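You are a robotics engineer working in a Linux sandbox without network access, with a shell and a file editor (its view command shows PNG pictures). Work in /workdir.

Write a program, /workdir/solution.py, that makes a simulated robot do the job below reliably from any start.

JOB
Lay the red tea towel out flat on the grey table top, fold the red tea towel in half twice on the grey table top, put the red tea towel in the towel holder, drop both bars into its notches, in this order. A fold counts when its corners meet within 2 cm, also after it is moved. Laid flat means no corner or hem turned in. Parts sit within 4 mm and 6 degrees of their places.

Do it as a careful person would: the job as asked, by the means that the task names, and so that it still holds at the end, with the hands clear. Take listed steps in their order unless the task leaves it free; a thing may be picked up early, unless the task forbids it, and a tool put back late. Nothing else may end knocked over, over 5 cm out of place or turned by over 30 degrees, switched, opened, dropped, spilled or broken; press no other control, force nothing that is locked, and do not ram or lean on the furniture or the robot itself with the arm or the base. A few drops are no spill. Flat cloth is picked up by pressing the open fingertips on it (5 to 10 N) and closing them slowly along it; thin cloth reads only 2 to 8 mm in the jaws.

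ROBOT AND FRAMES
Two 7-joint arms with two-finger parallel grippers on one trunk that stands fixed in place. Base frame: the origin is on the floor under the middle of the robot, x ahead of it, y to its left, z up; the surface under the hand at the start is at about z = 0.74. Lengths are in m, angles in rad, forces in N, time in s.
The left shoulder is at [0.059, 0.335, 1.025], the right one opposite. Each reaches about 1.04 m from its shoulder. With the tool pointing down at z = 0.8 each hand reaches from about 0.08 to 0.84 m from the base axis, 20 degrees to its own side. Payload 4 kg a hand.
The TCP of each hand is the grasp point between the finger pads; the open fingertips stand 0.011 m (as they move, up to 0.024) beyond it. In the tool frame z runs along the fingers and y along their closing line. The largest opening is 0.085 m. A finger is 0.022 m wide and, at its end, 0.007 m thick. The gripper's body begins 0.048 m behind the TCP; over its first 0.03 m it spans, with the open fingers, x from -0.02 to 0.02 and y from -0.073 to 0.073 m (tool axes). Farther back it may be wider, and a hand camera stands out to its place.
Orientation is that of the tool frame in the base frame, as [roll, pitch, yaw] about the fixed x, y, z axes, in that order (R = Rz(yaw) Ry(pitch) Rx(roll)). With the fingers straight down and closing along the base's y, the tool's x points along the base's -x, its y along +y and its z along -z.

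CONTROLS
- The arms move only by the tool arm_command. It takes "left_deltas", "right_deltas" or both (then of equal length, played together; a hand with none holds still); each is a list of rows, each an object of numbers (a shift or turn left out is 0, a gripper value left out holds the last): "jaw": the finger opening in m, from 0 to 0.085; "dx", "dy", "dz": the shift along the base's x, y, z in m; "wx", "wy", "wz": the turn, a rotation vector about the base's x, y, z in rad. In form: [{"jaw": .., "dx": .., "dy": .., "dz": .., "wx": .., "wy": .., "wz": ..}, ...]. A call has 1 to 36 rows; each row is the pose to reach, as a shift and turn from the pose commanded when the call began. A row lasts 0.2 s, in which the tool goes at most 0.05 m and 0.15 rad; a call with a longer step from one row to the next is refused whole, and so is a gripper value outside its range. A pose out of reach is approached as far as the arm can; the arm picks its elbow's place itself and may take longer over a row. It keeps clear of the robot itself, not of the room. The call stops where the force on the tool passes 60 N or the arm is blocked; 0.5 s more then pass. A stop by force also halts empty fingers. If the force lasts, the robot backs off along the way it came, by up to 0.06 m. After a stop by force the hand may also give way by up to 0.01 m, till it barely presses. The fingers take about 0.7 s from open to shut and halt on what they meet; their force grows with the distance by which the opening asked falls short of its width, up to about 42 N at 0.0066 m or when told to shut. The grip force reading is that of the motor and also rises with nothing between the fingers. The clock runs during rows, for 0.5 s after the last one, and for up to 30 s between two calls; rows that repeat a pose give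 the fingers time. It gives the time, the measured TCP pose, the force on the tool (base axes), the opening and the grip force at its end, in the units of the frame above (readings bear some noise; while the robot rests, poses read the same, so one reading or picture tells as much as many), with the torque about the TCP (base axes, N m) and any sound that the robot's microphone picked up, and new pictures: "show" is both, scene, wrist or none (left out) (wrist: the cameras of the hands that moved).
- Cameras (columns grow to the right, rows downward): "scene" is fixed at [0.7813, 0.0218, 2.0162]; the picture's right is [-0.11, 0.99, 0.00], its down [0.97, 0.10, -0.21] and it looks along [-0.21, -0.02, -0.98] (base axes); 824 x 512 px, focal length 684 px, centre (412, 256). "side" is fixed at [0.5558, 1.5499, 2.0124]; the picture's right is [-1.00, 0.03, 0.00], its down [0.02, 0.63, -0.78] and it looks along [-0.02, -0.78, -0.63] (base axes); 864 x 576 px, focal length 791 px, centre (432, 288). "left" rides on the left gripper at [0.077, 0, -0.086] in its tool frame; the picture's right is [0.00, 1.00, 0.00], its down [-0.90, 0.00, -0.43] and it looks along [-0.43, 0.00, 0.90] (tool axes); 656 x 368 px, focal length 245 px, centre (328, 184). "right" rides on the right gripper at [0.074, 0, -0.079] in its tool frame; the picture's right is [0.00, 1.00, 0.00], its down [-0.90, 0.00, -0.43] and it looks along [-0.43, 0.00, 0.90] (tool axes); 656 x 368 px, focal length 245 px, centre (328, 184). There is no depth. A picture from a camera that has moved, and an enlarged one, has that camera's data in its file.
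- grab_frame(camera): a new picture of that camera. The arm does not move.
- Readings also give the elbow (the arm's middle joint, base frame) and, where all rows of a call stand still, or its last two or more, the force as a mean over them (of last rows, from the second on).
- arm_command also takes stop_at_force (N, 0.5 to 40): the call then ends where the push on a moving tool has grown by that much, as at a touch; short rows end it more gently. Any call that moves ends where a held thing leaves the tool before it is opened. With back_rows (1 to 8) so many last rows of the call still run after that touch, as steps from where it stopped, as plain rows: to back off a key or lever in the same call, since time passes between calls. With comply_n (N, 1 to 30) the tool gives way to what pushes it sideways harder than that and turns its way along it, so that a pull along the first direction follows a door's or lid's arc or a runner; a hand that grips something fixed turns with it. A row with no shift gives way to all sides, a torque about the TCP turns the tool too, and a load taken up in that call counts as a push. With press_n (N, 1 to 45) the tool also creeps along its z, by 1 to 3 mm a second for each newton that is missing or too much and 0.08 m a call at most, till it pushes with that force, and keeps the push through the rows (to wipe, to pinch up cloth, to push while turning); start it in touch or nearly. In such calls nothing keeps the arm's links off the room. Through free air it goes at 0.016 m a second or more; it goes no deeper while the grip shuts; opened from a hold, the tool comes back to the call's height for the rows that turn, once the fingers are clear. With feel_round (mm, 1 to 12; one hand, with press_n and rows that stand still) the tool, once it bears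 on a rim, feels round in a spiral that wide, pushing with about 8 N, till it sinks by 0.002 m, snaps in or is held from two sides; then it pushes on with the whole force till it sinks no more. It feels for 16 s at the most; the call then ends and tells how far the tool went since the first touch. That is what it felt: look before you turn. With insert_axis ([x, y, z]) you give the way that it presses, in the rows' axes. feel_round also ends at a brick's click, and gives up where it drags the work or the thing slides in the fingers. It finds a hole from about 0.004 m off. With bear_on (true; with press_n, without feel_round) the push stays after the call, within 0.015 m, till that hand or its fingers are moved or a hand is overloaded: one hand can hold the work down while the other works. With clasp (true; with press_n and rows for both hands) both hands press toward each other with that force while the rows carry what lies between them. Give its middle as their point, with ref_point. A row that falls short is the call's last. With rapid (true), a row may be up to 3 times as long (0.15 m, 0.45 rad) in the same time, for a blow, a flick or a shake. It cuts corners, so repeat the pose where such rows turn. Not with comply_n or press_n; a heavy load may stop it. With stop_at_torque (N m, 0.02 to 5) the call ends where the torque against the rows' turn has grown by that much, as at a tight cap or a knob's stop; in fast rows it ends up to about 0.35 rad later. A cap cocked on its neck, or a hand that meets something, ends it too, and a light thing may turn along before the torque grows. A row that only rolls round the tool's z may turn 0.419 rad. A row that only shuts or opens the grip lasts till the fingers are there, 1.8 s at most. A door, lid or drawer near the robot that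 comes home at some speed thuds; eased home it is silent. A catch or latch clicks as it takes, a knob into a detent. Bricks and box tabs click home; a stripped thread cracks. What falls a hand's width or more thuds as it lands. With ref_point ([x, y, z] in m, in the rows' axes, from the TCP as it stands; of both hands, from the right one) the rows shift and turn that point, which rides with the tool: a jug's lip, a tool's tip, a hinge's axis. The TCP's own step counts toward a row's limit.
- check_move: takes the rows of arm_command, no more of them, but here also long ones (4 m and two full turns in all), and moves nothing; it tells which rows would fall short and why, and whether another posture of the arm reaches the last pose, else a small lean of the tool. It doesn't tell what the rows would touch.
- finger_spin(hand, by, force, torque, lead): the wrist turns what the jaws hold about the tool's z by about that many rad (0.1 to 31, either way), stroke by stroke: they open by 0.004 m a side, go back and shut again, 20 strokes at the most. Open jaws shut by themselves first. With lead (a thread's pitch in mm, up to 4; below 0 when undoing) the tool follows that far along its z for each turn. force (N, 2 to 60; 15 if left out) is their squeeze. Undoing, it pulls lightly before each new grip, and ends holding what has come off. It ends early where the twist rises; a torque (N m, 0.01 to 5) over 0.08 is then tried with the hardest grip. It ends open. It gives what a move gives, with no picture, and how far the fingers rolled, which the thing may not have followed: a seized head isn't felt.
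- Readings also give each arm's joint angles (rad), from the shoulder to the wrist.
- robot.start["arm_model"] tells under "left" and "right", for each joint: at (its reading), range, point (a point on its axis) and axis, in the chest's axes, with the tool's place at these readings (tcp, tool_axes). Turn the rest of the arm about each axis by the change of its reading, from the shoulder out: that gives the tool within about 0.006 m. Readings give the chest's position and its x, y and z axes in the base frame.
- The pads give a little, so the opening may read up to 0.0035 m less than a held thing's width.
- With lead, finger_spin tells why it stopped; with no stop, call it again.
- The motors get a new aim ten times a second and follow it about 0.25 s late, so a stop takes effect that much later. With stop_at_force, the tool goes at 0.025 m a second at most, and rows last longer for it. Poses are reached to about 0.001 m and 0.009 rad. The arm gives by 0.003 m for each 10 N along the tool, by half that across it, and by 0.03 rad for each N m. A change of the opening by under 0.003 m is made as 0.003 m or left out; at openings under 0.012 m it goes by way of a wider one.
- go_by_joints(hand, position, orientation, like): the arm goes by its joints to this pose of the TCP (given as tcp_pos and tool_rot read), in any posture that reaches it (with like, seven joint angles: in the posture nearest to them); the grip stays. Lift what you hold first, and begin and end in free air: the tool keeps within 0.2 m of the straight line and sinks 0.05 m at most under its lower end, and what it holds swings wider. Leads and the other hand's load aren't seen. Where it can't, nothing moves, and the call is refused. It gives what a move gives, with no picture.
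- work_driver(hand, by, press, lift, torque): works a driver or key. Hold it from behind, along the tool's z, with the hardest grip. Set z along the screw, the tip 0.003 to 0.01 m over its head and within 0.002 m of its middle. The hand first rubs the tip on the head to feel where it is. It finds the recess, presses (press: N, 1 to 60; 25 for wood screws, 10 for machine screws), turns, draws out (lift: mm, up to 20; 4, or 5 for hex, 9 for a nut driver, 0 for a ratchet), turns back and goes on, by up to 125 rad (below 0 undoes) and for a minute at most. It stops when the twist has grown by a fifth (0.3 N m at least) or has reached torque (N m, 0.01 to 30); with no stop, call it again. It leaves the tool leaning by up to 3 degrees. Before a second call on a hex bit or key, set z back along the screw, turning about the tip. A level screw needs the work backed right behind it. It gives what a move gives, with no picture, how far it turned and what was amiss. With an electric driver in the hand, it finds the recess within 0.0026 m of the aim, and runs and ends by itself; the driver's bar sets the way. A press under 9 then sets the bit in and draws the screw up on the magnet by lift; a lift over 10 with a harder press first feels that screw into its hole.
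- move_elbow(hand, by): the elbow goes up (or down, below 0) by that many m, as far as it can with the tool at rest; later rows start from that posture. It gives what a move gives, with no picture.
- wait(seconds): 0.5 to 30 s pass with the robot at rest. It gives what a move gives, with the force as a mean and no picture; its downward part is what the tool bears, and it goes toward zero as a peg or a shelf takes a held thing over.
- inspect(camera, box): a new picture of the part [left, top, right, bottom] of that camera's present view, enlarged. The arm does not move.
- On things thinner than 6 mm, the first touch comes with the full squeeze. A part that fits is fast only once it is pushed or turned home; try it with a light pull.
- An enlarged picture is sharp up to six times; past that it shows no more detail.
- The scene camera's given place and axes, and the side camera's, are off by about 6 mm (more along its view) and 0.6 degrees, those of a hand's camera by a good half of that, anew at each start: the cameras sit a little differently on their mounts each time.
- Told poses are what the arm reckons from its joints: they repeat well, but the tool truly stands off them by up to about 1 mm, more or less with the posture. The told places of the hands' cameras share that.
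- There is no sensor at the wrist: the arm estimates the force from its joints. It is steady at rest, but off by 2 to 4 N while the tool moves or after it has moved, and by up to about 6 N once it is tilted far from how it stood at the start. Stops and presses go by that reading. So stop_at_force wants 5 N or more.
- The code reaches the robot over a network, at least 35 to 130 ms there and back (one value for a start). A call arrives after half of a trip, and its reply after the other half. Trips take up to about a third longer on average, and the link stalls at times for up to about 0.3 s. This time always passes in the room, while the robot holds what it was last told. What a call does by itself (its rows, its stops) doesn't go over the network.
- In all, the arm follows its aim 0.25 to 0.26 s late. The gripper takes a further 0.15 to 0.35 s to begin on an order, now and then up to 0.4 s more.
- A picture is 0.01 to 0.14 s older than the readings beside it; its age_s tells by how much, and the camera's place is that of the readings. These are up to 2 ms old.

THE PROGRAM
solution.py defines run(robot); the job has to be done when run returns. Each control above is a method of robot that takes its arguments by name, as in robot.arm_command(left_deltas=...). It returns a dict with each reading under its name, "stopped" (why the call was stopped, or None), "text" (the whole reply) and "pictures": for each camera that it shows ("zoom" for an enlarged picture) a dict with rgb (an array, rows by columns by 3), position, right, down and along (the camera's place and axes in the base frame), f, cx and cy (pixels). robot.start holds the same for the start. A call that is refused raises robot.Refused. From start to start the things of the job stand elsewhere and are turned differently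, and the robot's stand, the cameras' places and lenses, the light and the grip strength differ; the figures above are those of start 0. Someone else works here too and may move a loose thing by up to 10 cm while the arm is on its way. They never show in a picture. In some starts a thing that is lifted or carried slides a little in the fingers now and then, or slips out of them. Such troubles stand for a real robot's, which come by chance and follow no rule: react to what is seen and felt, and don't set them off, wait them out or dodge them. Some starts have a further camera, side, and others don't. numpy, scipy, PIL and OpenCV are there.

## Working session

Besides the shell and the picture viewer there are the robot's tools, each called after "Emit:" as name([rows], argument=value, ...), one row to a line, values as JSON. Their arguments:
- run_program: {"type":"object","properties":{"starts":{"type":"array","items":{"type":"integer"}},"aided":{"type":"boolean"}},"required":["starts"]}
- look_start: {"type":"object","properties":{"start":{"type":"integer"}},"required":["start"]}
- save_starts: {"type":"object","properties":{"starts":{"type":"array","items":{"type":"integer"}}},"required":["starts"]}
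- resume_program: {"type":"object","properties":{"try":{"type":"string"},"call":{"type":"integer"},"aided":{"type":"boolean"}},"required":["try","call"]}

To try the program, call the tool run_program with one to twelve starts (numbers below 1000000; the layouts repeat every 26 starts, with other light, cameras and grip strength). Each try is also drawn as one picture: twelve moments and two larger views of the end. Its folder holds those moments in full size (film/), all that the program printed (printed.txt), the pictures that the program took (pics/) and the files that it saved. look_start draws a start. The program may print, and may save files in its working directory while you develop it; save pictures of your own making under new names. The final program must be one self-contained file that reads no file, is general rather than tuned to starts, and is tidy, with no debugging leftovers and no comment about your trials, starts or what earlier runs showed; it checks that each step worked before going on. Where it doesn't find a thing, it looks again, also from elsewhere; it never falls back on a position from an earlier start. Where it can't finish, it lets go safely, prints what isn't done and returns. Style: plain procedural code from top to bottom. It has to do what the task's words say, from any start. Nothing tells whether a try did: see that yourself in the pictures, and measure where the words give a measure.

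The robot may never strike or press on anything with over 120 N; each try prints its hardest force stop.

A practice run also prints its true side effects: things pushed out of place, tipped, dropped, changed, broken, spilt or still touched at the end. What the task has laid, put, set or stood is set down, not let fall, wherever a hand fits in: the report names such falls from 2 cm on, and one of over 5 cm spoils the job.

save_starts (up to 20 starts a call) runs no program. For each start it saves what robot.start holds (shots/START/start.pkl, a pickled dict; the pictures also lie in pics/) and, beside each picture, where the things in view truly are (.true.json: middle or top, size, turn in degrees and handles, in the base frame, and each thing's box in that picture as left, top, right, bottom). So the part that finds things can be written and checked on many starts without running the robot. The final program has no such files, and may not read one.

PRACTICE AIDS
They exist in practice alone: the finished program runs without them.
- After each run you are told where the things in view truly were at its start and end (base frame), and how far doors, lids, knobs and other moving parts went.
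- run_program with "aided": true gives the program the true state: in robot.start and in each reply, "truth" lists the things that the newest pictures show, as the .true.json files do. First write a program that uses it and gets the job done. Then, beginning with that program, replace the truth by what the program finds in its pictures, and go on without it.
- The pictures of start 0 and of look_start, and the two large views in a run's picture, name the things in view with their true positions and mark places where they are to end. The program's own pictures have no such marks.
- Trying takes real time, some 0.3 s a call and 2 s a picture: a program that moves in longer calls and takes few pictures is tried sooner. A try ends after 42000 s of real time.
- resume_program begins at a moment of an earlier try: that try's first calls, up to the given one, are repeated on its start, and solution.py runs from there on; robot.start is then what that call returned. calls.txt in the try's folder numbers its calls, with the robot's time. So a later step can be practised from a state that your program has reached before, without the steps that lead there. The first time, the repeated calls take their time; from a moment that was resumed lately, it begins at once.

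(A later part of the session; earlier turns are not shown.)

```bash
cd /workdir; cat > tools/brief.py <<'E'
import sys,ast,re,numpy as np
for r in sys.argv[1:]:
    L=open(r+'/log.txt').read().split('\n'); print('==',r); out=[]
    for j,l in enumerate(L):
        if l.startswith('['):
            tag=l[1:l.index(']')]; w='/'.join(str(round(float(x)*1000,1)) if float(x)<.02 else '-' for x in re.findall(r'w=([0-9.]+)',l)); t=re.search(r't=([0-9.]+)',l).group(1)
            if tag in ('survey',): out.append('\n t'+t.split('.')[0])
            elif tag in ('shut','taut','laid','lifted','fold2','hang','end'): out.append(f'{tag}({w})')
        elif l.startswith(('spread','span','hem span','diagonal span')): out.append(l.replace(' ','=').replace('diagonal=span','diag'))
        elif l.startswith(('again','weak','TROUBLE','FLAT','FOLD','IN','BARS','   off')): out.append('<'+l.strip()[:70]+'>')
        elif l.startswith('box'): out.append('box'+' '.join(l.split(']')[1].split()[:5]))
        elif l.startswith('gaps') and (L[j-1].startswith(('FOLD','box')) or 1) and '[' in l: out.append('g'+str([int(x*1000) for x in ast.literal_eval(l[5:l.index(']')+1])]).replace(' ',''))
    print(*out)
E
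python3 tools/brief.py runs/045_start*
```

```text
== runs/045_start0

 t13 spread=0.2039 shut(8.3/-) hang(8.9/-) shut(8.9/2.3) <off left 0.0044 stopped in row 20 (right hand): the force on the tool > <off right 0.0051 stopped in row 20 (right hand): the force on the tool> diag=0.5837 taut(3.3/2.3) laid(3.3/2.3) shut(2.6/2.0) <off left 0.0265 stopped in row 9 (left hand): the force on the tool ch> <off right 0.0287 stopped in row 9 (left hand): the force on the tool c> hem=span=0.4378 taut(3.3/2.0) laid(2.6/2.0) 
 t90 spread=0.8739 
 t111 spread=0.8802 shut(2.0/-) hang(2.0/-) shut(2.0/3.6) diag=0.5905 taut(3.3/3.6) laid(2.6/3.6) shut(2.0/2.3) <off left 0.035 stopped in row 8 (left hand): the force on the tool cha> <off right 0.0332 stopped in row 8 (left hand): the force on the tool c> hem=span=0.4248 taut(2.3/2.3) laid(2.0/2.3) 
 t195 spread=0.8652 shut(5.0/3.6) <off left 0.004 stopped in row 10 (left hand): the force on the tool ch> <off right 0.0038 stopped in row 10 (left hand): the force on the tool > taut(2.3/2.0) span=0.4801 laid(2.3/2.0) 
 t227 spread=0.9472 shut(2.3/5.3) <off left 0.0052 stopped in row 9 (right hand): the force on the tool c> <off right 0.0056 stopped in row 9 (right hand): the force on the tool > taut(2.0/4.0) span=0.4725 laid(2.0/4.0) 
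 t258 spread=1.0248 box93.0 0.4968 0.3548 0.0112 0.0038 g[350,342,495,476,600,592] box92.9 0.4951 0.3538 0.0111 0.0039 <FLAT> shut(2.6/2.3) hang(2.3/2.3) taut(2.3/2.3) span=0.4757 laid(2.3/2.3) <FOLD1> 
 t286 box88.8 0.506 0.177 0.0147 0.0093 g[34,20,488,482,507,463] box88.8 0.5041 0.1761 0.0144 0.0084 shut(3.6/8.9) fold2(3.6/7.9) g[34,27,398,397,421,373] fold2(3.6/7.9) g[30,50,45,43,27,18] fold2(3.3/7.9) g[26,45,48,49,43,28] <FOLD2> g[25,45,47,47,42,28] g[25,45,47,47,42,28] box-93.7 0.2666 0.1871 0.0177 0.0127 shut(-/4.3)
== runs/045_start15

 t14 spread=0.2179 shut(-/2.1) hang(-/2.1) shut(2.1/2.1) diag=0.5912 taut(2.1/2.3) laid(2.1/2.1) shut(2.1/2.1) <off left 0.0318 stopped in row 9 (right hand): the force on the tool c> <off right 0.0307 stopped in row 9 (right hand): the force on the tool > hem=span=0.4305 taut(2.1/2.1) laid(2.1/2.1) 
 t93 spread=1.0011 
 t113 spread=0.9767 shut(2.3/2.3) <off left 0.0026 stopped in row 10 (left hand): the force on the tool c> <off right 0.003 stopped in row 10 (left hand): the force on the tool c> taut(2.3/2.3) span=0.4837 laid(2.3/2.3) 
 t141 spread=1.0418 shut(8.3/2.3) <off left 0.2958 stopped in row 3 (left hand): the held thing left the > <off right 0.2959 stopped in row 3 (left hand): the held thing left the> <again: stopped in row 3 (left hand): the held thing left the tool; the> 
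 t166 spread=0.21 shut(2.3/-) hang(2.3/-) shut(2.3/2.1) diag=0.5916 taut(2.9/1.6) laid(2.9/1.6) shut(2.1/1.6) <off left 0.0212 stopped in row 11 (right hand): the force on the tool > <off right 0.0213 stopped in row 11 (right hand): the force on the tool> hem=span=0.4506 taut(2.1/1.6) laid(2.1/1.6) 
 t251 spread=0.8581 shut(2.3/2.3) <off left 0.0047 stopped in row 10 (left hand): the force on the tool c> <off right 0.0037 stopped in row 10 (left hand): the force on the tool > taut(2.3/2.3) span=0.4834 laid(2.3/2.3) 
 t279 spread=1.0315 shut(6.8/7.3) <off left 0.2863 stopped in row 4 (left hand): the held thing left the > <off right 0.2862 stopped in row 4 (left hand): the held thing left the> <again: stopped in row 4 (left hand): the held thing left the tool; the> 
 t292 spread=1.0072 shut(2.3/2.9) <off left 0.005 stopped in row 9 (left hand): the force on the tool cha> <off right 0.0065 stopped in row 9 (left hand): the force on the tool c> taut(2.3/2.9) span=0.4708 laid(2.3/2.9) <TROUBLE the towel does not lie flat> end(-/-) g[297,348,471,488,578,577]
== runs/045_start18

 t15 spread=0.2093 shut(1.7/-) hang(1.7/-) shut(1.7/2.4) <off left 0.0009 stopped in row 20 (left hand): the force on the tool c> <off right 0.0014 stopped in row 20 (left hand): the force on the tool > diag=0.5911 taut(1.7/2.4) laid(1.7/2.4) shut(1.7/2.4) <off left 0.0359 stopped in row 7 (left hand): the force on the tool ch> <off right 0.0364 stopped in row 7 (left hand): the force on the tool c> hem=span=0.4208 taut(1.7/2.4) laid(1.7/2.4) 
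 t107 spread=0.9914 
 t124 spread=0.9766 shut(2.7/2.7) <off left 0.0037 stopped in row 10 (left hand): the force on the tool c> <off right 0.0041 stopped in row 10 (left hand): the force on the tool > taut(2.7/2.4) span=0.481 laid(2.7/2.4) 
 t155 spread=1.0338 shut(2.7/2.7) <off left 0.0063 stopped in row 9 (left hand): the force on the tool ch> <off right 0.0064 stopped in row 9 (left hand): the force on the tool c> taut(2.7/2.7) span=0.4714 laid(2.7/2.7) 
 t182 spread=1.0308 box93.6 0.4983 0.3562 0.0102 0.0049 g[333,351,496,472,608,576] box93.5 0.4976 0.3552 0.01 0.005 <FLAT> shut(2.7/8.5) hang(2.7/8.5) <off left 0.0036 stopped in row 10 (left hand): the force on the tool c> <off right 0.0035 stopped in row 10 (left hand): the force on the tool > taut(2.7/8.5) span=0.4771 laid(2.7/8.5) <FOLD1> 
 t212 box89.8 0.5074 0.1706 0.0087 0.0068 g[23,20,492,490,507,475] box89.8 0.5049 0.1691 0.0085 0.0077 shut(-/9.9) lifted(-/9.9) shut(4.8/9.9) fold2(4.8/9.9) g[20,22,402,403,417,387] fold2(4.4/9.5) g[110,120,22,41,121,111] fold2(4.4/9.9) g[99,127,18,61,140,82] <FOLD2> g[99,127,18,61,140,82] g[99,127,18,61,140,82] g[99,127,18,61,140,82] <TROUBLE the towel is not where it was> end(-/-) g[99,127,18,61,140,82]
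== runs/045_start3

 t15 spread=0.1759 shut(-/7.9) <off right 0.4544 stopped in row 6 (right hand): the held thing left th> <off left 0.0004 stopped in row 6 (right hand): the held thing left the> <again: stopped in row 6 (right hand): the held thing left the tool; th> <off left 0.0812  ['right hand out of reach, approached as far as the a> <off right 0.0605  ['right hand out of reach, approached as far as the > <again: a hand fell short of its goal> <off left 0.0656  ['right hand out of reach, approached as far as the a> <off right 0.0598  ['right hand out of reach, approached as far as the > <again: a hand fell short of its goal> <off left 0.0523  ['right hand out of reach, approached as far as the a> <off right 0.0587  ['right hand out of reach, approached as far as the > <again: a hand fell short of its goal> <off left 0.0421  ['right hand out of reach, approached as far as the a> <off right 0.058  ['right hand out of reach, approached as far as the a> <again: a hand fell short of its goal> <off left 0.0332  ['right hand out of reach, approached as far as the a> <off right 0.0573  ['right hand out of reach, approached as far as the > <again: a hand fell short of its goal> <off left 0.0275  ['right hand out of reach, approached as far as the a> <off right 0.0564  ['right hand out of reach, approached as far as the > <again: a hand fell short of its goal> <off left 0.0216  ['right hand out of reach, approached as far as the a> <off right 0.0558  ['right hand out of reach, approached as far as the > <again: a hand fell short of its goal> <TROUBLE the towel does not lie flat> end(-/-) g[85,199,166,176,125,249]
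== runs/045_start4

 t15 spread=0.2121 shut(-/1.7) hang(-/1.7) shut(1.7/1.7) <off left 0.003 stopped in row 14 (left hand): the held thing left the > <off right 0.0004 stopped in row 14 (left hand): the held thing left th> <again: stopped in row 14 (left hand): the held thing left the tool; th> 
 t66 spread=0.2049 shut(-/1.7) hang(-/1.7) shut(1.7/1.7) <off left 0.0177 stopped in row 14 (left hand): the held thing left the> <off right 0.0233 stopped in row 14 (left hand): the held thing left th> <again: stopped in row 14 (left hand): the held thing left the tool; th> 
 t116 spread=0.232 shut(-/1.7) hang(-/1.7) shut(2.0/1.7) diag=0.592 taut(1.7/1.7) laid(1.7/1.7) shut(1.7/2.5) <off left 0.0314 stopped in row 9 (left hand): the force on the tool ch> <off right 0.0295 stopped in row 9 (left hand): the force on the tool c> hem=span=0.4321 taut(1.7/2.8) laid(1.7/2.5) 
 t206 spread=0.9955 
 t227 spread=0.9755 shut(2.8/2.8) <off left 0.0036 stopped in row 10 (left hand): the force on the tool c> <off right 0.003 stopped in row 10 (left hand): the force on the tool c> taut(2.8/2.5) span=0.4833 laid(2.8/2.5) 
 t255 spread=1.0263 shut(7.3/2.5) <off left 0.0055 stopped in row 9 (right hand): the force on the tool c> <off right 0.0052 stopped in row 9 (right hand): the force on the tool > taut(7.6/2.5) span=0.4758 laid(7.6/2.5) 
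 t285 spread=1.0249 box90.3 0.4963 0.3533 0.0058 0.0076 g[343,351,493,481,607,589] box90.2 0.495 0.3522 0.0061 0.0088 <FLAT> shut(8.1/7.3) <off left 0.1312 stopped in row 3 (left hand): the held thing left the > <off right 0.1305 stopped in row 3 (left hand): the held thing left the> <TROUBLE stopped in row 3 (left hand): the held thing left the tool; th> end(0.0/2.8) g[244,338,495,484,575,559]
== runs/045_start7

 t15 spread=0.2105 shut(2.4/-) hang(2.4/-) shut(2.4/2.4) diag=0.5901 taut(2.8/2.4) laid(2.4/2.4) shut(2.4/1.6) <weak tip> shut(2.4/2.8) <off left 0.0415 stopped in row 6 (left hand): the force on the tool ch> <off right 0.0402 stopped in row 6 (left hand): the force on the tool c> hem=span=0.4113 taut(2.8/3.2) laid(2.4/3.2) 
 t102 spread=0.8475 
 t127 spread=0.836 shut(2.4/2.0) <off left 0.0033 stopped in row 10 (left hand): the force on the tool c> <off right 0.0036 stopped in row 10 (left hand): the force on the tool > taut(2.4/2.0) span=0.4818 laid(2.4/2.0) 
 t157 spread=1.0313 shut(3.6/2.8) <off left 0.0026 stopped in row 10 (left hand): the force on the tool c> <off right 0.0036 stopped in row 10 (left hand): the force on the tool > taut(2.0/2.8) span=0.4798 laid(2.0/2.8) 
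 t185 spread=1.0282 box90.0 0.4964 0.3563 0.0053 0.0031 g[347,349,478,488,605,586] box90.1 0.4939 0.355 0.0049 0.0043 <FLAT> shut(2.4/3.2) hang(2.4/3.2) <off left 0.0021 stopped in row 11 (right hand): the force on the tool > <off right 0.003 stopped in row 11 (right hand): the force on the tool > taut(2.4/3.2) span=0.4751 laid(2.4/3.2) <FOLD1> 
 t219 box89.5 0.5071 0.1736 0.0119 0.005 g[28,28,483,485,508,460] box89.5 0.5048 0.1716 0.0116 0.005 shut(7.6/2.4) fold2(3.2/2.4) g[28,15,407,397,421,383] fold2(3.2/2.4) g[146,70,101,20,155,72] fold2(3.2/2.4) g[152,94,46,56,139,115] <FOLD2> g[153,94,46,56,139,116] g[153,94,46,56,139,116] g[153,94,46,56,139,116] <TROUBLE the towel is not where it was> end(-/-) g[153,94,46,56,139,116]
```

```bash
cd /workdir; ls; wc -l *.py
```

```text
bars.py
cloth.py
core.py
dev.py
exp.py
find.py
fold.py
main.py
pics
runs
shots
solution.py
start0
tools
  173 bars.py
  407 cloth.py
  519 core.py
   85 dev.py
   35 exp.py
  113 find.py
  123 fold.py
   48 main.py
   17 solution.py
 1520 total
```

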